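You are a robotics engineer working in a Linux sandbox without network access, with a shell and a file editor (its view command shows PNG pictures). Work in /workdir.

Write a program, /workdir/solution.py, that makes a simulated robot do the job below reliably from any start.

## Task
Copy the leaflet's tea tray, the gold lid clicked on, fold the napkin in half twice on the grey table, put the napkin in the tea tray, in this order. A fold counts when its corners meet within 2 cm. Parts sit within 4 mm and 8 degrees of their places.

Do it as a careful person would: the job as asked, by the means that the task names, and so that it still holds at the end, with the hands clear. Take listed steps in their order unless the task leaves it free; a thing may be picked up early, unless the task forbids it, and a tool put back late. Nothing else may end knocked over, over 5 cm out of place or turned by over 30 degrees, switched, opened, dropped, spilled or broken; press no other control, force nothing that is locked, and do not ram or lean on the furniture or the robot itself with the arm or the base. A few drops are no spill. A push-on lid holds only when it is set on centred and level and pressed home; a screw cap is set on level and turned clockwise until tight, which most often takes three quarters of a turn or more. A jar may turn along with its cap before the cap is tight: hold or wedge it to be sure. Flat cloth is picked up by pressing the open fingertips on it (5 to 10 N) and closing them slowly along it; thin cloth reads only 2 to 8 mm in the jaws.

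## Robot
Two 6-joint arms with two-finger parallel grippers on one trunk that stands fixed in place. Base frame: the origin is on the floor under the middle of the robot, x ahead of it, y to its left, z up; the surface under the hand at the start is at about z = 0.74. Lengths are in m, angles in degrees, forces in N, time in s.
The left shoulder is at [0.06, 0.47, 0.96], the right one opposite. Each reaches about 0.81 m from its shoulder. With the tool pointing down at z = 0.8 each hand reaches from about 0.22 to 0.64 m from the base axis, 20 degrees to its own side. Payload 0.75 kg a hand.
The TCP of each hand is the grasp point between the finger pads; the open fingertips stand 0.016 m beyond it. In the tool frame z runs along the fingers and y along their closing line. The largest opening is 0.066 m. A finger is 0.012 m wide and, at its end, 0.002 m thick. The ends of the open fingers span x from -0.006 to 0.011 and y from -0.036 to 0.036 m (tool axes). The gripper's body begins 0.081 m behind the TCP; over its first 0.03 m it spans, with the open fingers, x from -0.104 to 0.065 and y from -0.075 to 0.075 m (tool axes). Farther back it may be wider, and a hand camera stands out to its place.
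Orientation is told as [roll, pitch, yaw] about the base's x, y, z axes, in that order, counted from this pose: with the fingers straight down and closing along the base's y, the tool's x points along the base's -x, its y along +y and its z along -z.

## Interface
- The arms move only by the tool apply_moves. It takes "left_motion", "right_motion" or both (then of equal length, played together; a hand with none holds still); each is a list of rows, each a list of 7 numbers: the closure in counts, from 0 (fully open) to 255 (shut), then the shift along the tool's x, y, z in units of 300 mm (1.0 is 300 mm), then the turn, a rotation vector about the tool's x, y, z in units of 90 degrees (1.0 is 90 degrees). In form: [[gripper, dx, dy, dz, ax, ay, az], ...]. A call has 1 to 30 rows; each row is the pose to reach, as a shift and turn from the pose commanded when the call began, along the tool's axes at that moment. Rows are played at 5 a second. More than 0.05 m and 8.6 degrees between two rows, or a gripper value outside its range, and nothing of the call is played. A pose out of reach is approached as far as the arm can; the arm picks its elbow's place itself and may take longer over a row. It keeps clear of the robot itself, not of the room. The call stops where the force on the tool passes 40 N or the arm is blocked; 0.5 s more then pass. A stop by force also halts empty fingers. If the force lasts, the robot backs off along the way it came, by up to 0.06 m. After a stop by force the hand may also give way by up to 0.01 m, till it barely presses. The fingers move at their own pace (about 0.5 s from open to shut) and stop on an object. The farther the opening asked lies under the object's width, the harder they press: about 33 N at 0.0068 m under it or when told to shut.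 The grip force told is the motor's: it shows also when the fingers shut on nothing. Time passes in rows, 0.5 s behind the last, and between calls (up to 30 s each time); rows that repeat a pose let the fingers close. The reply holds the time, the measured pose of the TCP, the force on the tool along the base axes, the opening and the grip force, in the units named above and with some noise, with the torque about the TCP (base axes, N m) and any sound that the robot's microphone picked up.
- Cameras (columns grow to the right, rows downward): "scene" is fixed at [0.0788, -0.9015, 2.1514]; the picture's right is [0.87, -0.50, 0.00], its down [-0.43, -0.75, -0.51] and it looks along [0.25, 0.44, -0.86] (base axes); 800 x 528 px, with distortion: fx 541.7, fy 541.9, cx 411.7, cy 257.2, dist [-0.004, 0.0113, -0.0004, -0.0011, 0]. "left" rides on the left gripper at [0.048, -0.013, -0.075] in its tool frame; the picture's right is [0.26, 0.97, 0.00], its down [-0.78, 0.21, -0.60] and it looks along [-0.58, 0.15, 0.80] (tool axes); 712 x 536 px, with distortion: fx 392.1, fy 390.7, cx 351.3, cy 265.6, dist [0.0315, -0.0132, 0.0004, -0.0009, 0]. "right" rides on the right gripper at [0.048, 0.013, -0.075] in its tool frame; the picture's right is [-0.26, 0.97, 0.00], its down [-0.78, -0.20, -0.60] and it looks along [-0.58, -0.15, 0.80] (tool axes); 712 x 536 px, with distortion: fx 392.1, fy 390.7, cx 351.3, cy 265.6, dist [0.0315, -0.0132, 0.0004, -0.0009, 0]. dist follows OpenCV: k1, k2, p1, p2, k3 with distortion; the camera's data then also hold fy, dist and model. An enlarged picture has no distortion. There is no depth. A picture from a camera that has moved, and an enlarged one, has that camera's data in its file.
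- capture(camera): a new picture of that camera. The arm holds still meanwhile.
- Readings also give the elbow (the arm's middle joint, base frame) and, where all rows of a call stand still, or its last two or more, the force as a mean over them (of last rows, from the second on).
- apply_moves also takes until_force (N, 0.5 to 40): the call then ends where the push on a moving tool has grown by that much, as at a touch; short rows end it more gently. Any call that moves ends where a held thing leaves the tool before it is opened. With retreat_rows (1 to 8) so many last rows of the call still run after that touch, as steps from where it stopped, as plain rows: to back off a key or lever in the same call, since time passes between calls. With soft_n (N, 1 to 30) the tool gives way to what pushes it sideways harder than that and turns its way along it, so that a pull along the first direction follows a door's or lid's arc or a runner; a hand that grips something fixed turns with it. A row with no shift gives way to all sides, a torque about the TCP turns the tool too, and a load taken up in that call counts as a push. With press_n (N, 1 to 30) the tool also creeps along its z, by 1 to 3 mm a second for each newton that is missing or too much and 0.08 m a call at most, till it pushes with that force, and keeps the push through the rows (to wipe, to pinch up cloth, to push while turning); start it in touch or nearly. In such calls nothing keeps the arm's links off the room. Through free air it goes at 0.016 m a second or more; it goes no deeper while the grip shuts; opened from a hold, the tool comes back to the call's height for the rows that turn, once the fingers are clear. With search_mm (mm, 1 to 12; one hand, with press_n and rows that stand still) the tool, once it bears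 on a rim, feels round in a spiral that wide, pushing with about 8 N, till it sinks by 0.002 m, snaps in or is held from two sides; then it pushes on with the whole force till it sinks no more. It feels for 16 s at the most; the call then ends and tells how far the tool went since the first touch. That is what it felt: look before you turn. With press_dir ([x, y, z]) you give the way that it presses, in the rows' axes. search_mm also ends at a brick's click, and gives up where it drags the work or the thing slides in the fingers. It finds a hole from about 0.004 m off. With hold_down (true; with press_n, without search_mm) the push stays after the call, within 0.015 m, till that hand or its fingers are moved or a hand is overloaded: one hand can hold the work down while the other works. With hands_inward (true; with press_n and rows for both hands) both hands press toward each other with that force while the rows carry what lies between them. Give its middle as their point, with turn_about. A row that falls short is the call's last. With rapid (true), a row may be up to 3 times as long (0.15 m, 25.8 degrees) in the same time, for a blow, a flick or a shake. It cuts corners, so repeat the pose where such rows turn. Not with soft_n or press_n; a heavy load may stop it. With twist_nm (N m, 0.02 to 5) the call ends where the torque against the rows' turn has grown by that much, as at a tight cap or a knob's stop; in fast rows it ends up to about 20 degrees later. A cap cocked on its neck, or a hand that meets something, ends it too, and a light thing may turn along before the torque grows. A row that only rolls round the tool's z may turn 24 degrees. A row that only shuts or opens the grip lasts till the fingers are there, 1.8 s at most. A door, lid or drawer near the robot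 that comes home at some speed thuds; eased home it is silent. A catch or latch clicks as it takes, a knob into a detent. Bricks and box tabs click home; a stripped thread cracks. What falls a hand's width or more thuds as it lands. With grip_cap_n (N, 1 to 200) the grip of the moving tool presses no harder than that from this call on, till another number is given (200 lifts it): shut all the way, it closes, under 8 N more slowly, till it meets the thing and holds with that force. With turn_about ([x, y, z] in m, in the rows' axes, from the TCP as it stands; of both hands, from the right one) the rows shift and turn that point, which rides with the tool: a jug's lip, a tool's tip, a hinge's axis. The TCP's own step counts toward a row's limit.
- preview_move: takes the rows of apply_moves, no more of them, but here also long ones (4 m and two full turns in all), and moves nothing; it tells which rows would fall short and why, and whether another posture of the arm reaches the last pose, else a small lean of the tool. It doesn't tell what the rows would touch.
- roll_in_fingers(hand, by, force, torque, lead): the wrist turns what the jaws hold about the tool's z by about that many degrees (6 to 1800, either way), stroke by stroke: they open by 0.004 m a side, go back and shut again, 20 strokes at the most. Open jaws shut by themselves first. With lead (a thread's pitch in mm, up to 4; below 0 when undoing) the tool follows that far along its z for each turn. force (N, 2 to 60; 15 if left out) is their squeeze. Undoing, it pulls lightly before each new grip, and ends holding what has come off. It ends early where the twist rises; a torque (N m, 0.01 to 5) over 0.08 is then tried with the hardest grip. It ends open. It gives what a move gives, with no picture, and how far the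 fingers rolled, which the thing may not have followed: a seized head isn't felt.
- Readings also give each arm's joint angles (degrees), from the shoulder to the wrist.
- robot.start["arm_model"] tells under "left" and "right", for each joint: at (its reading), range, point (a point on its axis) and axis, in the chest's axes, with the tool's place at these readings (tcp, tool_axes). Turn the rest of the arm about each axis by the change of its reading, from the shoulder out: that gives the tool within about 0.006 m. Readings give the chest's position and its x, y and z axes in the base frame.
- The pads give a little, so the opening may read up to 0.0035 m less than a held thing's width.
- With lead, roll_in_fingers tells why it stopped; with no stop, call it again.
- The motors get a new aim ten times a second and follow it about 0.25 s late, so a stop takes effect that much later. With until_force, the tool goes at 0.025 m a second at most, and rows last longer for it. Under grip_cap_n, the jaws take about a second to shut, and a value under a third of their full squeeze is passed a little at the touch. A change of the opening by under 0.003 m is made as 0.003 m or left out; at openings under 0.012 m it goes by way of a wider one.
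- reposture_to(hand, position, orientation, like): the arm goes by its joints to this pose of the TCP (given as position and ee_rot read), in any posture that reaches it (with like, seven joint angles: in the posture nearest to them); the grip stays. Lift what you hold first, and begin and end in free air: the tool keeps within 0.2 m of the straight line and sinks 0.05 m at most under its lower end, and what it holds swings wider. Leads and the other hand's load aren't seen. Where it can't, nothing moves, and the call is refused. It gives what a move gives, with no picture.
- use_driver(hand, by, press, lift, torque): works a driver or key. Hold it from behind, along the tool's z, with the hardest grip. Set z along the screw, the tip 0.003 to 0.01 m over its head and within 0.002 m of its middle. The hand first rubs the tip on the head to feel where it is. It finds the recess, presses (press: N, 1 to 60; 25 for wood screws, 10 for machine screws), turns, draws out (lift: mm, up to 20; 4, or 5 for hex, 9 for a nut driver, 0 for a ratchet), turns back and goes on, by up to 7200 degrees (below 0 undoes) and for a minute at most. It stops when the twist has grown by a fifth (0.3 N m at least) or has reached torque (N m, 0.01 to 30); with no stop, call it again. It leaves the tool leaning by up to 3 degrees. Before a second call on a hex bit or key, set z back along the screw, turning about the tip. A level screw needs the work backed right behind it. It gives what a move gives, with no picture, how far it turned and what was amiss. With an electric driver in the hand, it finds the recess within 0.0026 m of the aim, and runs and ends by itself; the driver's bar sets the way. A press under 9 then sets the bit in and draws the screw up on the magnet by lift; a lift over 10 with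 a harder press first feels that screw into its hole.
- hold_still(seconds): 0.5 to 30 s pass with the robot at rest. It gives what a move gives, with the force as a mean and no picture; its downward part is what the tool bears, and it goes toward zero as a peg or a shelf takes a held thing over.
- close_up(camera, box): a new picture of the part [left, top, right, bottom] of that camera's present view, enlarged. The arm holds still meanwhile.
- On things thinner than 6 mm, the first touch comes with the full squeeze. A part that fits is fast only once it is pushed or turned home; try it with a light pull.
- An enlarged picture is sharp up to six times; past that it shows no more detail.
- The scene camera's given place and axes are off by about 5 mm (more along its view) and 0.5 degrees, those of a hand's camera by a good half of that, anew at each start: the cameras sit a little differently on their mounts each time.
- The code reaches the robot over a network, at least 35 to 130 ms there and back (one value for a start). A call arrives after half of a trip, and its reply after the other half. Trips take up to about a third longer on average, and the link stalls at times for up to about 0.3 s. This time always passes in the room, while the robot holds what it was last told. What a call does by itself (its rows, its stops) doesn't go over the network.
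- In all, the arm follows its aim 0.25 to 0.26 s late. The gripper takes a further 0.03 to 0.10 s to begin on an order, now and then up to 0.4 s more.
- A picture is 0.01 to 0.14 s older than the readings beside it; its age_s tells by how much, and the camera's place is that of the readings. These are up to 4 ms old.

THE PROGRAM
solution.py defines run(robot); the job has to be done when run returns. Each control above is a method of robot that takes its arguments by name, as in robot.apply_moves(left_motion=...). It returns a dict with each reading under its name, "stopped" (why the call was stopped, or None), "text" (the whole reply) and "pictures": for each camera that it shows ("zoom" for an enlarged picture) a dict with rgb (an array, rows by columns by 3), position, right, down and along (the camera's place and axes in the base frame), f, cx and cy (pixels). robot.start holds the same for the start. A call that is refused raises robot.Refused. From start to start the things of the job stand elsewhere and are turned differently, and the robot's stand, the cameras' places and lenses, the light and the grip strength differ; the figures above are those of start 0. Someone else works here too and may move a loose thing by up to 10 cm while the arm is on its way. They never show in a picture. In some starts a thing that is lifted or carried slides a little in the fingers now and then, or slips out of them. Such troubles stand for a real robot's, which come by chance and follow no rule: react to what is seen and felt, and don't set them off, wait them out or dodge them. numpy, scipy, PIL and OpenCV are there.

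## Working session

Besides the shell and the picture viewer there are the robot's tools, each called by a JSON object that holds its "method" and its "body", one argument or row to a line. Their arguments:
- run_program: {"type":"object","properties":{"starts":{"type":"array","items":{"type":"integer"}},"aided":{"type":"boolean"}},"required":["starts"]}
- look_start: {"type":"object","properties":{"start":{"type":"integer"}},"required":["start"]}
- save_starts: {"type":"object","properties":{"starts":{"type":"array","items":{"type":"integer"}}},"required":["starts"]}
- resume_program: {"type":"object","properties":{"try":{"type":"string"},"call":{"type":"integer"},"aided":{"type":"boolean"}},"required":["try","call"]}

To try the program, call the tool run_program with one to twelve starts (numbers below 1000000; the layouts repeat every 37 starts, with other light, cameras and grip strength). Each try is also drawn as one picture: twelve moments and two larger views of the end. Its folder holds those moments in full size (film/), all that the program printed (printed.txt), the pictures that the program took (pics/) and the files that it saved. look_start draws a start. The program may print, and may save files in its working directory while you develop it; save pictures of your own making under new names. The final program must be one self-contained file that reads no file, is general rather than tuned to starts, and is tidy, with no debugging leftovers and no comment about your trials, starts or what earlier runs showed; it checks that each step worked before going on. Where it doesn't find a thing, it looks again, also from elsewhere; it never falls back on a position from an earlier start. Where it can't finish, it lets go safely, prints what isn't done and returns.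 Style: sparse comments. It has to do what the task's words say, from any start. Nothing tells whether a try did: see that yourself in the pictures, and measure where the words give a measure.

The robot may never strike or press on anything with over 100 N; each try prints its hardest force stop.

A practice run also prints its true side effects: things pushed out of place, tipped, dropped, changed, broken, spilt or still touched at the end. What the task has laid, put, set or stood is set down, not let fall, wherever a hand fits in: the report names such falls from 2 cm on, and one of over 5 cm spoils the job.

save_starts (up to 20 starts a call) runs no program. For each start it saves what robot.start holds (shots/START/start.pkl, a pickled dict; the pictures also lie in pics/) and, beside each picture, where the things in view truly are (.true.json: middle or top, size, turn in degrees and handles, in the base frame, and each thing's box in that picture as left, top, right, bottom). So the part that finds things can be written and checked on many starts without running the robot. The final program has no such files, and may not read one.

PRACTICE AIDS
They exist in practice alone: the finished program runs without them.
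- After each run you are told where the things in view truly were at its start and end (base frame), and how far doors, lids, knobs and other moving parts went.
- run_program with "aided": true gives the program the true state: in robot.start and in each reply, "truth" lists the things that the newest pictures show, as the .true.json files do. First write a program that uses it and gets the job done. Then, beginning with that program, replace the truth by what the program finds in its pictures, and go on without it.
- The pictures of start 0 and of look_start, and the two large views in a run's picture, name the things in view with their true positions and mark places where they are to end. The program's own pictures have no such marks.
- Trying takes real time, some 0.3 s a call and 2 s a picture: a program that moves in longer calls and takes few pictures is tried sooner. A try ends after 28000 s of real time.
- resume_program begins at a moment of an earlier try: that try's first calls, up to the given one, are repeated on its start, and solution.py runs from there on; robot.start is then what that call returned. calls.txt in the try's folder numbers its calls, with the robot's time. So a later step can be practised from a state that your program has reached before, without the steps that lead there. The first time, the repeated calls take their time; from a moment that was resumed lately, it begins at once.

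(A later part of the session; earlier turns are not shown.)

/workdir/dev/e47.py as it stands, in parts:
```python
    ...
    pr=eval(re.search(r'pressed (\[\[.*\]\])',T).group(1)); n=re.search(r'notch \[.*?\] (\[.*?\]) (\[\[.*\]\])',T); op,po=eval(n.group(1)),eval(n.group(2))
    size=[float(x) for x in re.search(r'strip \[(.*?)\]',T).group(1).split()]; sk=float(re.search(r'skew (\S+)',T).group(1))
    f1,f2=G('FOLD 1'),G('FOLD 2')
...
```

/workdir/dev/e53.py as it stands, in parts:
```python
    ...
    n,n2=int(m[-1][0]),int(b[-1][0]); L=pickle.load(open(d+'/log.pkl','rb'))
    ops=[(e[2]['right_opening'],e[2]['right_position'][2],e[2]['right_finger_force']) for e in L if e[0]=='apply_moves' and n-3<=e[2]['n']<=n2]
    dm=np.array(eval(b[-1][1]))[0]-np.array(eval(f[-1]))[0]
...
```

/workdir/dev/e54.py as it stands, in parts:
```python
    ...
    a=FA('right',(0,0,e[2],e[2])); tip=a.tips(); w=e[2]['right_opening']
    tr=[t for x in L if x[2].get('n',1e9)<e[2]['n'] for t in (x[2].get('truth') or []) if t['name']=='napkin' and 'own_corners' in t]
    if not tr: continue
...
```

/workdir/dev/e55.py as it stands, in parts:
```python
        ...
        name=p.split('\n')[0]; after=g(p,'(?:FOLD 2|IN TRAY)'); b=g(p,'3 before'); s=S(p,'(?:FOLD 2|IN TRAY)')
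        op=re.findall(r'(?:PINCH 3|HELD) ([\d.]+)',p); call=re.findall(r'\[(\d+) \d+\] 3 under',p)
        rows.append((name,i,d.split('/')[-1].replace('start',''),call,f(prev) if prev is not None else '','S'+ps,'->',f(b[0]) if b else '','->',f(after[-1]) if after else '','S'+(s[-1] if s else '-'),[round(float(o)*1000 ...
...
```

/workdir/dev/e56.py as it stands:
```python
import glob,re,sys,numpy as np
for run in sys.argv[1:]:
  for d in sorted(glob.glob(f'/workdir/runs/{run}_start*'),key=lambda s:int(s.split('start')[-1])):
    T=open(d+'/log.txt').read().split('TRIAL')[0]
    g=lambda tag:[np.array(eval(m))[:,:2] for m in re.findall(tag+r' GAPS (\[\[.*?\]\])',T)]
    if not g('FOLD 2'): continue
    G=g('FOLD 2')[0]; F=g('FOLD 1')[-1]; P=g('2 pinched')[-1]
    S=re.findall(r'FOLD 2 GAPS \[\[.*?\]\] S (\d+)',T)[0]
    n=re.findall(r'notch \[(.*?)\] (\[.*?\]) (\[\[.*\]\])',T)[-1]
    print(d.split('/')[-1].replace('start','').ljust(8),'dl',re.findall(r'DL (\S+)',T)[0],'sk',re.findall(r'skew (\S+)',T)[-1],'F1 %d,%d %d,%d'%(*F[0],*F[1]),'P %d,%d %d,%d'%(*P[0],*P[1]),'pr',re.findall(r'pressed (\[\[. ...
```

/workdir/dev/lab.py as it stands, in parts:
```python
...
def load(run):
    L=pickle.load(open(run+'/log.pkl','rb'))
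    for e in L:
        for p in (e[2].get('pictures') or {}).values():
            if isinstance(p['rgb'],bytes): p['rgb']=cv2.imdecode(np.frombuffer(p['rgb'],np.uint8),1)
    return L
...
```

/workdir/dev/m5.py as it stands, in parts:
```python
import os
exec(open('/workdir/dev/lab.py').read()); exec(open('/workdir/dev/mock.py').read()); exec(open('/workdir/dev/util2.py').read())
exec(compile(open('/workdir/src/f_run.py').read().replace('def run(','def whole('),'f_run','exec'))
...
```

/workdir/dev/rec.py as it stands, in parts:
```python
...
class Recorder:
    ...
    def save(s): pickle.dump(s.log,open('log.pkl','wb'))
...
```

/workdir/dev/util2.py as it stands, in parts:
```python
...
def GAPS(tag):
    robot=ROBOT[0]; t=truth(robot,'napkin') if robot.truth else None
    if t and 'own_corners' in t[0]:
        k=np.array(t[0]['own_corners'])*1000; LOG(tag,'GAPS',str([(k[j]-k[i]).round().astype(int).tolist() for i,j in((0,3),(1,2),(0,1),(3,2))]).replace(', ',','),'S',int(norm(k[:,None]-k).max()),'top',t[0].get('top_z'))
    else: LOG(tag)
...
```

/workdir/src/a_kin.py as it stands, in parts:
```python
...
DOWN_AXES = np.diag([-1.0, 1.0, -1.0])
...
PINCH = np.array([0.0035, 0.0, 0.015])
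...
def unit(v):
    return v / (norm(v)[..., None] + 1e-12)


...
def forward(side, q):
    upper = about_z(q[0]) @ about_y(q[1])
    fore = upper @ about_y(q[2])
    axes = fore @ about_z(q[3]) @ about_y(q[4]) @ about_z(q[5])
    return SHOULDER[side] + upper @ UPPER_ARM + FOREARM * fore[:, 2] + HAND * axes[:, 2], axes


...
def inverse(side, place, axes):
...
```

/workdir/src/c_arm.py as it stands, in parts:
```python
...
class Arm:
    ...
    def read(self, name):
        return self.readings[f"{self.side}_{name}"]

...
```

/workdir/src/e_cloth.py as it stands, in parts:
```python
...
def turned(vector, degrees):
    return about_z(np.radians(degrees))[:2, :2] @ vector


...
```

```bash
cd /workdir; sed -i "s/re.findall(r'skew (\\\\S+)',T)\[-1\]/(re.findall(r'skew (\\\\S+)',T) or ['-'])[-1]/" dev/e56.py; python dev/e56.py 052 053 054 055; grep -h "slide\|  down" runs/055_start{123,382,160,12}/log.txt | cut -c1-70 | tr '\n' ' '
```

```text
[86 175]   slide [[-0.5, 43.2]] [87 177]   slide [[3.6, 8.9]] [88 178]   slide [[2.1, 0.8]] [97 190]   down [1.9 0.  1.3] [-1.5, -1.5, 5.6] [98 191]   slide [[-1.9, 16.9]] [99 193]   slide [[-5.3, 11.0]] [100 194]   slide [[-7.8, 3.9]] [122 234]   slide [[0.0, 88.2]] [123 238]   slide [[3.6, 9.7]] [124 239]   slide [[1.6, 1.1]] [133 251]   down [2.6 0.2 1.8] [-2.3, -2.6, 7.5] [134 252]   slide [[-2.6, 26.8]] [135 254]   slide [[-11.6, 13.3]] [136 255]   slide [[-13.7, 5.9]] [160 298]   slide [[-0.0, 83.8]] [161 302]   slide [[3.8, 9.3]] [162 303]   slide [[1.9, 1.7]] [171 315]   down [ 2.1 -0.4  1.6] [-2.0, -3.1, 8.9] [172 316]   slide [[-2.1, 37.4]] [173 318]   slide [[-14.4, 22.5]] [174 320]   slide [[-1.8, 3.2]] [85 174]   slide [[0.0, 49.8]] [86 176]   slide [[2.8, 9.7]] [87 177]   slide [[1.2, 0.7]] [95 188]   down [ 2.2 -0.9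  1.7] [-1.7, -2.8, 6.7] [96 190]   slide [[-2.2, 37.9]] [97 191]   slide [[-7.6, 32.2]] [98 193]   slide [[-0.0, 2.9]] [122 238]   slide [[-0.2, 75.5]] [123 241]   slide [[-0.8, 4.8]] [124 242]   slide [[0.5, -0.2]] [133 255]   down [3.8 2.3 4.4] [-0.6, -0.7, 7.0] [134 256]   slide [[-3.7, 14.7]] [135 257]   slide [[-5.8, 5.9]] [136 259]   slide [[-4.7, 1.6]] [157 296]   slide [[0.1, 53.8]] [158 299]   slide [[-0.8, 4.5]] [159 300]   slide [[-0.0, -0.0]] [167 311]   down [3.5 2.4 4. ] [1.0, 0.5, 6.3] [168 312]   slide [[-3.5, 24.7]] [169 314]   slide [[-6.4, 5.5]] [170 315]   slide [[-2.5, 1.2]] [95 197]   slide [[0.0, 41.8]] [96 199]   slide [[2.4, 8.6]] [97 200]   slide [[1.2, 0.7]] [104 211]   down [1.9 0.1 1.6] [-0.1, 0.8, 6.2] [105 212]   slide [[-2.0, 16.9]] [106 214]   slide [[-6.7, 11.0]] [107 215]   slide [[-10.0, 4.7]] [130 262]   slide [[0.1, 93.8]] [131 265]   slide [[2.9, 9.9]] [132 266]   slide [[1.3, 1.5]] [141 278]   down [ 2.5 -0.3  1.9] [-1.6, -2.4, 8.8] [142 280]   slide [[-2.5, 27.3]] [143 281]   slide [[-9.3, 20.5]] [144 282]   slide [[-0.7, 4.5]] [167 326]   slide [[-0.3, 85.1]] [168 329]   slide [[-0.2, 4.8]] [169 330]   slide [[-0.8, -0.9]] [178 344]   down [4.  2.6 3.9] [-2.2, -2.9, 7.3] [179 345]   slide [[-4.1, 14.4]] [180 346]   slide [[-6.5, 4.9]] [181 347]   slide [[-2.4, 0.8]] [88 177]   slide [[-0.1, 45.9]] [89 179]   slide [[3.0, 9.1]] [90 181]   slide [[0.9, 1.8]] [100 196]   down [1.7 0.2 1.6] [-0.9, -2.9, 9.9] [101 197]   slide [[-1.8, 16.8]] [102 198]   slide [[-5.9, 9.6]] [103 200]   slide [[-7.2, 5.1]] [125 244]   slide [[-0.2, 96.0]] [126 248]   slide [[3.6, 9.5]] [127 249]   slide [[2.0, 1.7]] [135 261]   down [3.7 0.1 1.8] [-0.2, 0.1, 7.0] [136 262]   slide [[-3.7, 16.8]] [137 264]   slide [[-8.3, 11.4]] [138 265]   slide [[-11.1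, 5.4]] [161 308]   slide [[-0.2, 94.5]] [162 311]   slide [[4.1, 8.8]] [163 313]   slide [[1.7, 2.1]] [171 324]   down [ 2.4 -0.   2.1] [-0.9, -1.2, 7.5] [172 325]   slide [[-2.5, 27.0]] [173 327]   slide [[-13.1, 14.8]] [174 328]   slide [[-15.1, 7.0]] Traceback (most recent call last):
  File "/workdir/dev/e56.py", line 10, in <module>
    print(d.split('/')[-1].replace('start','').ljust(8),'dl',re.findall(r'DL (\S+)',T)[0],'sk',(re.findall(r'skew (\S+)',T) or ['-'])[-1],'F1 %d,%d %d,%d'%(*F[0],*F[1]),'P %d,%d %d,%d'%(*P[0],*P[1]),'pr',re.findall(r'pressed (\[\[.*\]\])',T)[0].replace(' ',''),n[2].replace(' ',''),[round(o*1000,1) for o in eval(n[1])],'| %d,%d %d,%d h%d,%d'%(*G[0],*G[1],*G[3]),'S',S,'x%d'%len(g('2 pinched')))
                                                             ~~~~~~~~~~~~~~~~~~~~~~~~~^^^
IndexError: list index out of range
```

```bash
cd /workdir; sed -i "s/re.findall(r'pressed (\\\\\[\\\\\[.\*\\\\\]\\\\\])',T)\[0\]/(re.findall(r'  pressed (\\\\[\\\\[.*\\\\]\\\\])',T) or ['-'])[-1]/; s/re.findall(r'DL (\\\\S+)',T)\[0\]/(re.findall(r'DL (\\\\S+)',T) or ['-'])[0]/" dev/e56.py; python dev/e56.py 052 053 054 055
```

```text
052_12   dl - sk -5.0 F1 4,-8 9,-8 P 6,-7 3,-1 pr [[-0.1,-0.1],[0.4,4.5]] [[0.9,-0.1],[1.7,3.0]] [5.5, 2.0] | 9,-7 -14,10 h-12,1 S 19 x1
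052_49   dl - sk -5.7 F1 4,-8 4,-8 P 5,-7 3,-3 pr [[0.6,-0.8],[1.6,3.5]] [[-0.7,-0.6],[3.4,3.1]] [3.1, 2.6] | 17,3 10,11 h-5,0 S 18 x1
052_86   dl - sk -6.0 F1 3,-9 5,-8 P 5,-4 2,-2 pr [[0.4,-0.8],[0.9,2.4]] [[0.4,-1.1],[2.6,3.1]] [6.5, 4.4] | 12,4 2,8 h10,-2 S 22 x1
052_123  dl - sk -6.7 F1 5,-8 5,-8 P 1,-6 4,-7 pr [[1.3,-1.4],[1.5,2.1]] [[1.2,-2.4],[2.6,1.7]] [7.7, 5.7] | -4,-12 17,23 h10,2 S 34 x1
052_160  dl - sk -6.9 F1 5,-8 8,-8 P 6,-4 1,-2 pr [[2.0,-1.5],[0.8,2.4]] [[1.5,-1.6],[2.2,2.5]] [6.8, 2.2] | 18,1 4,23 h3,-1 S 28 x1
052_197  dl - sk -7.0 F1 3,-9 7,-8 P 1,-6 6,-7 pr [[0.6,-0.6],[1.5,4.1]] [[0.4,-1.1],[3.0,2.2]] [8.1, 4.3] | 16,2 8,22 h3,1 S 23 x1
052_234  dl - sk -4.0 F1 6,-6 5,-7 P 6,-5 1,-1 pr [[0.2,-0.4],[1.0,2.5]] [[-0.0,-0.4],[2.3,1.3]] [6.7, 5.3] | 15,4 2,17 h8,0 S 24 x1
052_271  dl - sk -5.7 F1 2,-8 4,-8 P 5,-4 0,-3 pr [[1.2,-1.7],[1.2,3.8]] [[0.6,-2.4],[2.0,3.0]] [7.8, 4.8] | 18,3 6,11 h1,-4 S 19 x1
052_308  dl - sk -7.3 F1 4,-8 7,-8 P 2,-8 4,-7 pr [[1.9,-2.6],[1.0,2.7]] [[1.5,-2.9],[2.6,1.8]] [5.0, 5.0] | 22,7 12,20 h3,1 S 26 x1
052_345  dl - sk -4.2 F1 5,-8 8,-9 P 2,-6 2,-4 pr [[0.6,-1.0],[0.9,2.5]] [[2.1,-3.5],[2.8,4.0]] [7.0, 6.7] | 10,4 4,11 h12,0 S 22 x1
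052_382  dl - sk -4.7 F1 7,-7 4,-7 P 10,-4 3,-2 pr [[0.6,-0.5],[1.0,3.6]] [[0.6,0.1],[2.8,1.6]] [7.6, 4.5] | 22,2 -2,14 h-15,1 S 22 x1
052_419  dl - sk -5.1 F1 7,-7 4,-7 P 11,0 1,-1 pr [[1.6,-2.1],[1.5,4.9]] [[2.3,-4.0],[3.5,3.6]] [4.8, 2.2] | 4,-2 -17,4 h16,-10 S 40 x1
053_12   dl 6.0 sk -9.3 F1 4,-7 5,-7 P 4,-5 1,-1 pr [[1.1,-0.1],[0.8,2.4]] [[1.1,-2.8],[2.1,1.3]] [7.8, 5.2] | 12,0 5,6 h6,-11 S 21 x1
053_49   dl 6.0 sk -6.7 F1 5,-9 7,-8 P 3,-11 4,-3 pr [[-0.1,-0.7],[1.0,3.3]] [[-0.1,0.3],[2.2,3.5]] [6.2, 4.4] | 20,0 -4,15 h-21,0 S 22 x1
053_86   dl 6.0 sk -9.3 F1 5,-7 5,-7 P 3,-7 1,-1 pr [[-0.6,-0.3],[1.4,2.9]] [[-2.0,-2.1],[3.4,2.5]] [4.1, 4.8] | 157,62 65,51 h-65,-12 S 168 x1
053_123  dl 6.0 sk -5.6 F1 5,-8 6,-8 P 0,-5 3,-3 pr [[0.1,-0.2],[0.7,0.8]] [[-0.7,-2.2],[1.2,0.5]] [6.6, 4.9] | 15,3 13,16 h13,-1 S 28 x1
053_160  dl 6.0 sk -6.4 F1 4,-8 7,-8 P 2,-7 3,-3 pr [[1.2,-1.0],[0.8,1.6]] [[2.2,-2.4],[2.5,2.1]] [6.1, 6.8] | 16,3 9,13 h7,-3 S 23 x1
053_197  dl 6.0 sk -7.3 F1 3,-9 6,-7 P 3,-4 3,-3 pr [[-0.0,-0.6],[0.7,2.5]] [[-0.5,-3.2],[2.2,1.5]] [8.4, 4.7] | 11,4 9,13 h9,-4 S 20 x1
053_234  dl 6.0 sk -6.0 F1 7,-8 4,-7 P 8,-3 -1,-1 pr [[0.8,-0.6],[1.4,3.2]] [[0.7,-2.1],[3.6,2.9]] [3.6, 5.8] | 17,-1 3,13 h-2,-1 S 19 x1
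053_271  dl 6.0 sk -6.3 F1 3,-9 5,-8 P 2,-7 2,-2 pr [[1.0,-1.3],[0.5,2.9]] [[1.3,-2.7],[2.0,1.9]] [3.9, 4.2] | 15,0 4,15 h3,-1 S 21 x1
053_308  dl 6.0 sk -6.0 F1 3,-9 4,-7 P 2,-6 0,-3 pr [[1.0,-1.9],[1.6,2.5]] [[1.1,-2.5],[3.4,2.7]] [6.8, 4.0] | 17,4 3,16 h3,-2 S 22 x1
053_345  dl 6.0 sk -7.7 F1 3,-9 3,-8 P 5,-5 1,-2 pr [[1.0,-0.9],[1.0,3.1]] [[0.8,-2.0],[1.9,2.4]] [1.9, 7.2] | 20,4 6,20 h-2,0 S 21 x1
053_382  dl 6.0 sk -5.4 F1 9,-7 3,-5 P 9,-4 2,0 pr [[0.5,-0.5],[1.0,3.5]] [[1.3,-1.8],[2.8,3.3]] [7.8, 2.8] | 19,1 7,13 h0,-5 S 20 x1
053_419  dl 6.0 sk -6.7 F1 1,-10 4,-9 P -1,-7 3,-4 pr [[1.5,-1.9],[1.0,3.1]] [[1.7,-1.5],[2.1,1.0]] [7.1, 7.0] | 11,1 9,18 h6,0 S 20 x1
054_1    dl 10.0 sk -5.7 F1 2,-10 7,-9 P 6,-8 4,-6 pr [[0.8,-0.3],[1.1,2.4]] [[2.3,-0.5],[2.6,0.4]] [9.6, 2.7] | 21,2 3,13 h-14,-2 S 22 x1
054_2    dl 6.0 sk -6.0 F1 2,-12 5,-11 P -1,-16 0,-6 pr [[-0.2,0.6],[1.9,3.9]] [[2.0,2.1],[3.6,4.2]] [5.2, 1.9] | 14,0 6,21 h10,2 S 26 x1
054_3    dl 10.0 sk -5.9 F1 6,-7 3,-7 P 2,-5 -1,-1 pr [[-0.5,0.2],[0.3,1.2]] [[-0.6,0.4],[1.1,0.9]] [5.9, 2.6] | 16,1 -3,15 h-2,-1 S 22 x1
054_4    dl 6.0 sk -5.0 F1 4,-8 4,-8 P 2,-7 1,-1 pr [[1.0,-0.1],[0.9,3.9]] [[0.5,-1.6],[2.0,3.7]] [2.9, 3.7] | 20,4 3,10 h-1,-3 S 20 x1
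054_6    dl 6.0 sk -6.0 F1 3,-9 4,-8 P -1,-9 2,-3 pr [[-0.2,-0.8],[-0.0,1.1]] [[0.4,-2.7],[1.7,1.2]] [2.7, 5.3] | 17,1 4,15 h-1,-1 S 19 x1
054_7    dl 10.0 sk -5.7 F1 8,-8 4,-7 P 6,-6 2,-3 pr [[0.5,-0.6],[1.2,3.0]] [[1.2,-0.6],[2.0,4.0]] [5.5, 5.1] | 16,5 -3,4 h3,-6 S 22 x1
054_15   dl 10.0 sk -5.6 F1 5,-8 3,-6 P 2,-8 0,-4 pr [[1.3,-1.0],[0.4,3.1]] [[3.1,-1.1],[2.3,3.6]] [7.2, 4.8] | 4,-5 -5,14 h-3,1 S 19 x1
054_16   dl 6.0 sk -6.7 F1 2,-9 3,-9 P 2,-8 2,-2 pr [[0.0,0.5],[1.6,4.1]] [[-0.5,-0.5],[2.0,3.3]] [2.9, 4.2] | 19,1 4,14 h-5,0 S 19 x1
054_22   dl 6.0 sk -7.6 F1 1,-10 2,-8 P -4,-18 -2,-12 pr [[1.1,-3.2],[1.3,1.2]] [[2.7,-1.8],[1.7,2.0]] [4.4, 3.1] | 1,-19 2,19 h22,28 S 35 x1
054_32   dl 6.0 sk -4.3 F1 6,-8 6,-8 P 7,-6 1,-3 pr [[1.2,-1.1],[1.5,0.2]] [[1.9,-1.2],[2.3,-0.7]] [3.7, 2.0] | 19,-1 -7,16 h-7,1 S 24 x1
054_33   dl 10.0 sk -6.0 F1 3,-9 3,-8 P -1,-11 -1,0 pr [[1.0,-0.9],[2.2,3.2]] [[1.6,-4.2],[3.5,3.6]] [7.6, 2.0] | 20,3 18,17 h6,-2 S 26 x1
055_12   dl 8.0 sk -7.0 F1 6,-7 4,-7 P 6,-8 2,-1 pr [[-0.1,-0.4],[1.1,2.6]] [[0.1,-0.0],[2.4,1.9]] [8.4, 3.8] | 22,1 -5,11 h-18,-1 S 22 x1
055_49   dl 8.0 sk -6.3 F1 13,-6 3,-7 P 10,-8 2,-1 pr [[1.2,-1.4],[1.5,3.2]] [[1.2,-1.9],[2.4,2.5]] [10.6, 4.2] | 22,2 6,12 h-23,1 S 31 x1
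055_86   dl 8.0 sk -7.0 F1 3,-10 5,-8 P 4,-8 3,-2 pr [[0.5,-0.4],[0.7,3.8]] [[0.6,-2.4],[2.2,2.9]] [7.1, 4.4] | 2,-8 -12,6 h-10,3 S 13 x1
055_123  dl 8.0 sk -6.0 F1 4,-7 3,-7 P 5,-6 2,-4 pr [[0.1,-0.6],[0.9,3.2]] [[-0.2,-0.7],[2.6,2.1]] [2.8, 7.1] | 5,-5 -25,13 h-9,0 S 28 x1
055_160  dl 8.0 sk -5.3 F1 6,-8 4,-7 P 10,-4 1,-5 pr [[1.7,-1.2],[1.1,3.5]] [[3.0,-1.7],[2.8,1.5]] [10.1, 4.0] | 20,4 3,21 h-11,0 S 25 x1
055_197  dl 8.0 sk -5.8 F1 6,-8 3,-6 P 8,-6 1,-2 pr [[-0.5,0.5],[1.2,3.8]] [[-1.1,1.7],[2.7,2.3]] [7.7, 6.2] | 18,-3 0,10 h-16,3 S 18 x1
055_234  dl 8.0 sk -5.1 F1 15,-9 3,-6 P 14,-6 1,0 pr [[1.1,0.2],[0.9,2.3]] [[1.1,-2.7],[2.3,2.2]] [9.4, 5.8] | 18,-3 5,8 h-26,1 S 31 x1
055_271  dl 8.0 sk -6.3 F1 3,-8 4,-7 P 5,-5 3,-2 pr [[0.8,-2.5],[0.4,0.8]] [[0.7,-2.1],[1.5,0.1]] [7.3, 4.5] | 15,0 2,3 h15,-9 S 31 x1
055_308  dl 8.0 sk -5.7 F1 14,-8 4,-6 P 11,-8 3,-2 pr [[0.2,-0.3],[0.9,1.2]] [[0.0,-0.2],[2.9,0.7]] [6.1, 5.8] | 24,1 0,9 h-17,0 S 24 x1
055_345  dl 8.0 sk -6.0 F1 3,-8 2,-8 P 5,-3 -2,-2 pr [[0.9,-0.3],[0.5,1.1]] [[1.9,-0.7],[1.3,1.5]] [3.6, 2.7] | 15,4 -1,13 h3,-2 S 22 x1
055_382  dl 8.0 sk -6.3 F1 2,-10 4,-9 P 3,-10 3,-4 pr [[0.9,-0.6],[0.3,1.4]] [[0.6,0.1],[1.7,0.7]] [7.8, 6.7] | 9,-5 -15,8 h-15,2 S 17 x1
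055_419  dl 8.0 sk -5.0 F1 3,-10 5,-9 P 4,-9 3,-7 pr [[0.8,-0.3],[0.0,2.3]] [[1.0,-1.0],[2.0,1.1]] [7.8, 5.0] | 9,-5 -10,9 h-17,1 S 17 x1
```

```bash
cd /workdir; cat > dev/e57.py <<'E'
import glob,re,sys,pickle,numpy as np
exec(open('/workdir/dev/lab.py').read())
R=[]
for run in sys.argv[1:]:
  for d in sorted(glob.glob(f'/workdir/runs/{run}_start*'),key=lambda s:int(s.split('start')[-1])):
    T=open(d+'/log.txt').read().split('TRIAL')[0]
    g=lambda tag:[(int(n),np.array(eval(m))[:,:2]) for n,m in re.findall(r'\[(\d+) \d+\] '+tag+r' GAPS (\[\[.*?\]\])',T)]
    if not g('FOLD 2'): continue
    G=g('FOLD 2')[0][1]; n1,F=g('FOLD 1')[-1]; n2,P=g('2 pinched')[-1]
    if abs(G).max()>60: continue
    size=[float(x) for x in re.findall(r'strip \[(.*?)\]',T)[-1].split()]
    L=pickle.load(open(d+'/log.pkl','rb')); E={e[2].get('n'):e for e in L if e[0]!='mark'}
    def corners(n):
        for i in range(n,0,-1):
            for t in E[i][2].get('truth') or []:
                if t['name']=='napkin' and 'own_corners' in t: return np.array(t['own_corners'])[:,:2]*1000
    def tips(n,side):
        dd=E[n][2]; r=dd if side+'_position' in dd else E[n][3]
        ax=Rotation.from_euler('xyz',r[side+'_ee_rot'],degrees=True).as_matrix()@DOWN_AXES
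        p,a=forward(side,inverse(side,np.array(r[side+'_position']),ax)+dd['arms'][side][0]); return (p+a@PINCH)[:2]*1000
    k=corners(n1); k=k[np.argsort(k[:,1])]; near=k.mean(0); al=unit(k[2:].mean(0)-k[:2].mean(0))
    l,r=tips(n2,'left'),tips(n2,'right'); k2=corners(n2); k2=k2[np.argsort(k2[:,1])]
    row=[size[1],(l-near)@al,(r-near)@al,(l-near)@turned(al,-90),(r-near)@turned(al,-90),*((k2[2:].mean(0)-k[2:].mean(0))),*((k2[:2].mean(0)-k[:2].mean(0))),F[0,0],F[1,0],*G[0],*G[1],*G[3]]
    R.append(row); print(d.split('/')[-1].replace('start','').ljust(8),' '.join('%5.0f'%v for v in row))
R=np.array(R); np.save('/workdir/dev/R57.npy',R)
N='len ly ry lx rx Ex Ey Wx Wy m0 m1 ax ay bx by hx hy'.split(); print(' '*8,' '.join('%5s'%n for n in N)); print('mean    ',' '.join('%5.1f'%v for v in R.mean(0))); print('sd      ',' '.join('%5.1f'%v for v in R.std(0)))
C=np.corrcoef(R.T)
for i in range(11,17): print(N[i].ljust(8),' '.join('%5.2f'%v for v in C[i]))
E
python dev/e57.py 052 053 054 055
```

```text
052_12     349     7     7   146    -3     7   -16     0    24     4     9     9    -7   -14    10   -12     1
052_49     350     9     8   143     1     6   -18     4    24     4     4    17     3    10    11    -5     0
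052_86     351     5     5   145     3    -3   -18     2    22     3     5    12     4     2     8    10    -2
052_123    350     3     5   146     2     1   -18     0    28     5     5    -4   -12    17    23    10     2
052_160    352     4     6   148     3    -0   -18    -0    23     5     8    18     1     4    23     3    -1
052_197    351     5     5   146     6     0   -18     0    22     3     7    16     2     8    22     3     1
052_234    348     6     3   143     1    -3   -20     1    21     6     5    15     4     2    17     8     0
052_271    348     2     5   143     4    -2   -17    -2    22     2     4    18     3     6    11     1    -4
052_308    349     2     5   145    -0    -1   -18    -2    24     4     7    22     7    12    20     3     1
052_345    349     2     7   150     4     2   -17    -3    24     5     8    10     4     4    11    12     0
052_382    351     8     5   146     6     0   -20     2    24     7     4    22     2    -2    14   -15     1
052_419    348     3     6   148     2    -1   -16    -2    23     7     4     4    -2   -17     4    16   -10
053_12     351     1     4   147     1    -1   -19    -2    21     4     5    12     0     5     6     6   -11
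053_49     353     9     9   143     1     4   -17     2    24     5     7    20     0    -4    15   -21     0
053_123    349     4     3   145     2    -6   -20     2    20     5     6    15     3    13    16    13    -1
053_160    356     3     5   150     4    -3   -20     1    20     4     7    16     3     9    13     7    -3
053_197    353     1     4   146     6     3   -18    -4    23     3     6    11     4     9    13     9    -4
053_234    350     4     5   145     5    -2   -16     0    23     7     4    17    -1     3    13    -2    -1
053_271    350     2     4   146     6    -0   -19     8    20     3     5    15     0     4    15     3    -1
053_308    351     3     6   145     3     2   -18    -1    22     3     4    17     4     3    16     3    -2
053_345    352     3     6   147     4     2   -16     0    25     3     3    20     4     6    20    -2     0
053_382    348     5     8   146     2    -1   -16    -0    24     9     3    19     1     7    13     0    -5
053_419    351     5     4   147     4    -2   -18     4    22     1     4    11     1     9    18     6     0
054_1      353     4     0   152     9    -1   -21    -0    20     2     7    21     2     3    13   -14    -2
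054_2      350     5     6   149     7    -2   -20    -4    28     2     5    14     0     6    21    10     2
054_3      351     6     2   146     5     0   -19     5    21     6     3    16     1    -3    15    -2    -1
054_4      348    -1     4   148     4     2   -14     0    26     4     4    20     4     3    10    -1    -3
054_6      351    -0     4   157    11     0   -18    -1    22     3     4    17     1     4    15    -1    -1
054_7      353     3     4   147     6     0   -15    -2    24     8     4    16     5    -3     4     3    -6
054_15     346     5     6   143    -1     6   -15     2    25     5     3     4    -5    -5    14    -3     1
054_16     352    -3     2   148     4    -3   -18     0    22     2     3    19     1     4    14    -5     0
054_22     352     2     5   147     6     6   -24     1    29     1     2     1   -19     2    19    22    28
054_32     351    -0    -2   150     6    -2   -20     0    22     6     6    19    -1    -7    16    -7     1
054_33     351    -1     4   148     9     1   -23   -12    33     3     3    20     3    18    17     6    -2
055_12     350     9     5   147     2     0   -20     6    19     6     4    22     1    -5    11   -18    -1
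055_49     353    11     8   146    -0     2   -18     2    20    13     3    22     2     6    12   -23     1
055_86     351     6     5   146     1     8   -17    -1    22     3     5     2    -8   -12     6   -10     3
055_123    348     9     5   144     2     4   -18     8    22     4     3     5    -5   -25    13    -9     0
055_160    349     7     5   152     4     2   -19    -4    23     6     4    20     4     3    21   -11     0
055_197    352    10     5   144     4     5   -14     4    24     6     3    18    -3     0    10   -16     3
055_234    350     8     5   144     1     2   -18    -1    21    15     3    18    -3     5     8   -26     1
055_271    350     3     2   146     3    -4   -20     2    20     3     4    15     0     2     3    15    -9
055_308    349    10     4   142     2    -2   -20     6    19    14     4    24     1     0     9   -17     0
055_345    349     6     4   148     3    -5   -20     4    20     3     2    15     4    -1    13     3    -2
055_382    351     9     6   145     1    -0   -20     6    20     2     4     9    -5   -15     8   -15     2
055_419    351     7     4   145     2     4   -18     1    26     3     5     9    -5   -10     9   -17     1
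           len    ly    ry    lx    rx    Ex    Ey    Wx    Wy    m0    m1    ax    ay    bx    by    hx    hy
mean     350.5   4.6   4.7 146.5   3.4   0.5 -18.3   0.7  22.8   4.8   4.6  14.7   0.1   1.4  13.3  -1.7  -0.5
sd         1.8   3.2   1.9   2.7   2.7   3.2   2.0   3.5   2.8   3.0   1.6   6.2   4.7   8.5   5.0  11.3   5.2
ax        0.19  0.07 -0.13  0.10  0.23 -0.35 -0.02 -0.04 -0.25  0.32  0.00  1.00  0.72  0.31  0.08 -0.39 -0.27
ay        0.04 -0.15 -0.09  0.15  0.19 -0.48  0.14 -0.18 -0.28  0.09  0.15  0.72  1.00  0.35  0.01  0.02 -0.63
bx        0.20 -0.35 -0.04  0.11  0.29 -0.32 -0.16 -0.39  0.24 -0.03  0.05  0.31  0.35  1.00  0.46  0.36 -0.01
by        0.05 -0.15  0.01  0.17  0.24 -0.06 -0.26 -0.15  0.33 -0.24  0.15  0.08  0.01  0.46  1.00  0.19  0.41
hx       -0.10 -0.63 -0.11  0.17  0.25 -0.33 -0.18 -0.28  0.27 -0.46  0.07 -0.39  0.02  0.36  0.19  1.00 -0.01
hy        0.12  0.14  0.10 -0.06  0.04  0.40 -0.36  0.13  0.34 -0.13 -0.15 -0.27 -0.63 -0.01  0.41 -0.01  1.00
```

```bash
cd /workdir; python - <<'E'
import numpy as np
R=np.load('dev/R57.npy'); N='len ly ry lx rx Ex Ey Wx Wy m0 m1 ax ay bx by hx hy'.split(); c={n:R[:,i] for i,n in enumerate(N)}
ok=(c['m0']<10)&(abs(c['hy'])<7)
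def fit(y,xs,ok):
    A=np.c_[np.ones(ok.sum()),np.array([c[x][ok]-c[x][ok].mean() for x in xs]).T]; w=np.linalg.lstsq(A,c[y][ok],rcond=None)[0]; r=c[y][ok]-A@w
    se=np.sqrt(np.diag(np.linalg.inv(A.T@A))*r.var(ddof=len(w))); print(y,dict(zip(['1']+xs,zip(w.round(1),se.round(1)))).__repr__().replace('np.float64',''),'sd',c[y][ok].std().round(1),'->',r.std().round(1),ok.sum())
fit('hx',['ly'],ok); fit('hx',['ly','ry'],ok); fit('hx',['ly','ry','lx','m0','m1'],ok); fit('ax',['ly','ry','lx','rx','m0'],ok); fit('bx',['ly','ry','lx','rx','m1'],ok); fit('by',['ly','ry','lx','rx','m1'],ok)
E
cat > dev/e58.py <<'E'
import glob,re,sys,pickle,numpy as np
exec(open('/workdir/dev/lab.py').read())
for run in sys.argv[1:]:
  out=[]
  for d in sorted(glob.glob(f'/workdir/runs/{run}_start*'),key=lambda s:int(s.split('start')[-1])):
    T=open(d+'/log.txt').read().split('TRIAL')[0]
    m=re.findall(r'\[(\d+) \d+\] PINCH 1 (\[.*?\]) (\[\[.*\]\])',T); F=re.findall(r'FOLD 1 GAPS (\[\[.*?\]\])',T)
    if not m or not F: continue
    L=pickle.load(open(d+'/log.pkl','rb')); E={e[2].get('n'):e for e in L if e[0]!='mark'}
    k=None
    for i in range(int(m[-1][0])-7,0,-1):
        for t in E[i][2].get('truth') or []:
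            if t['name']=='napkin' and 'own_corners' in t and k is None: k=np.array(t['own_corners'])[:,:2]*1000
        if k is not None: break
    tips=np.array(eval(m[-1][2]))[:,:2]; k=k[np.argsort(k[:,1])]; F=np.array(eval(F[-1])); r=[]
    for t,e in zip(tips,(k[2:],k[:2])):
        e=e[np.argsort(e[:,0])]; r.append((t-e.mean(0))@unit(e[1]-e[0]))
    out.append('%s L%+.0f>%d R%+.0f>%d'%(d.split('start')[-1],r[0],F[0,0],r[1],F[1,0]))
  print(run,' | '.join(out))
E
python dev/e58.py 052 053 054 055
```

```text
hx {'1': ((-1.9), (1.3)), 'ly': ((-1.6), (0.4))} sd 9.2 -> 7.7 39
hx {'1': ((-1.9), (1.2)), 'ly': ((-2.0), (0.5)), 'ry': ((1.2), (0.7))} sd 9.2 -> 7.5 39
hx {'1': ((-1.9), (1.3)), 'ly': ((-2.2), (0.5)), 'ry': ((0.9), (0.8)), 'lx': ((-0.7), (0.5)), 'm0': ((0.0), (0.7)), 'm1': ((0.5), (0.8))} sd 9.2 -> 7.3 39
ax {'1': ((14.9), (0.9)), 'ly': ((-0.1), (0.4)), 'ry': ((0.1), (0.6)), 'lx': ((0.0), (0.4)), 'rx': ((0.9), (0.5)), 'm0': ((0.8), (0.5))} sd 5.8 -> 5.2 39
bx {'1': ((1.6), (1.2)), 'ly': ((-1.5), (0.5)), 'ry': ((1.4), (0.8)), 'lx': ((-0.7), (0.6)), 'rx': ((1.3), (0.6)), 'm1': ((0.5), (0.8))} sd 8.7 -> 7.0 39
by {'1': ((14.2), (0.8)), 'ly': ((-0.2), (0.3)), 'ry': ((0.2), (0.5)), 'lx': ((0.0), (0.4)), 'rx': ((0.2), (0.4)), 'm1': ((0.4), (0.5))} sd 4.5 -> 4.4 39
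052 12 L-1>4 R+3>9 | 49 L-4>4 R+2>4 | 86 L-1>3 R+4>5 | 123 L-4>5 R+5>5 | 160 L-0>5 R+5>8 | 197 L-2>3 R+3>7 | 234 L-2>6 R+3>5 | 271 L+0>2 R+3>4 | 308 L-5>4 R+1>7 | 345 L-1>5 R+5>8 | 382 L-1>7 R+3>4 | 419 L+0>7 R+2>4
053 12 L-2>4 R+2>5 | 49 L-5>5 R+1>7 | 86 L-1>5 R+2>5 | 123 L-2>5 R+1>6 | 160 L-1>4 R+4>7 | 197 L-1>3 R+3>6 | 234 L-2>7 R+2>4 | 271 L+2>3 R+4>5 | 308 L-2>3 R+3>4 | 345 L-2>3 R+4>3 | 382 L-1>9 R+3>3 | 419 L-3>1 R+3>4
054 1 L+2>2 R+7>7 | 2 L+1>2 R+1>5 | 3 L+3>6 R+3>3 | 4 L+3>4 R+1>4 | 6 L+9>3 R+12>4 | 7 L+2>8 R+1>4 | 15 L-7>5 R-4>3 | 16 L+1>2 R+5>3 | 22 L-2>1 R+4>2 | 32 L+4>6 R+3>6 | 33 L+0>3 R+0>3
055 12 L+0>6 R+2>4 | 49 L-4>13 R+3>3 | 86 L-2>3 R+3>5 | 123 L-1>4 R+3>3 | 160 L+1>6 R+5>4 | 197 L-1>6 R+2>3 | 234 L-3>15 R+2>3 | 271 L+1>3 R+2>4 | 308 L-3>14 R+1>4 | 345 L-2>3 R+4>2 | 382 L-3>2 R+4>4 | 419 L+0>3 R+4>5
```

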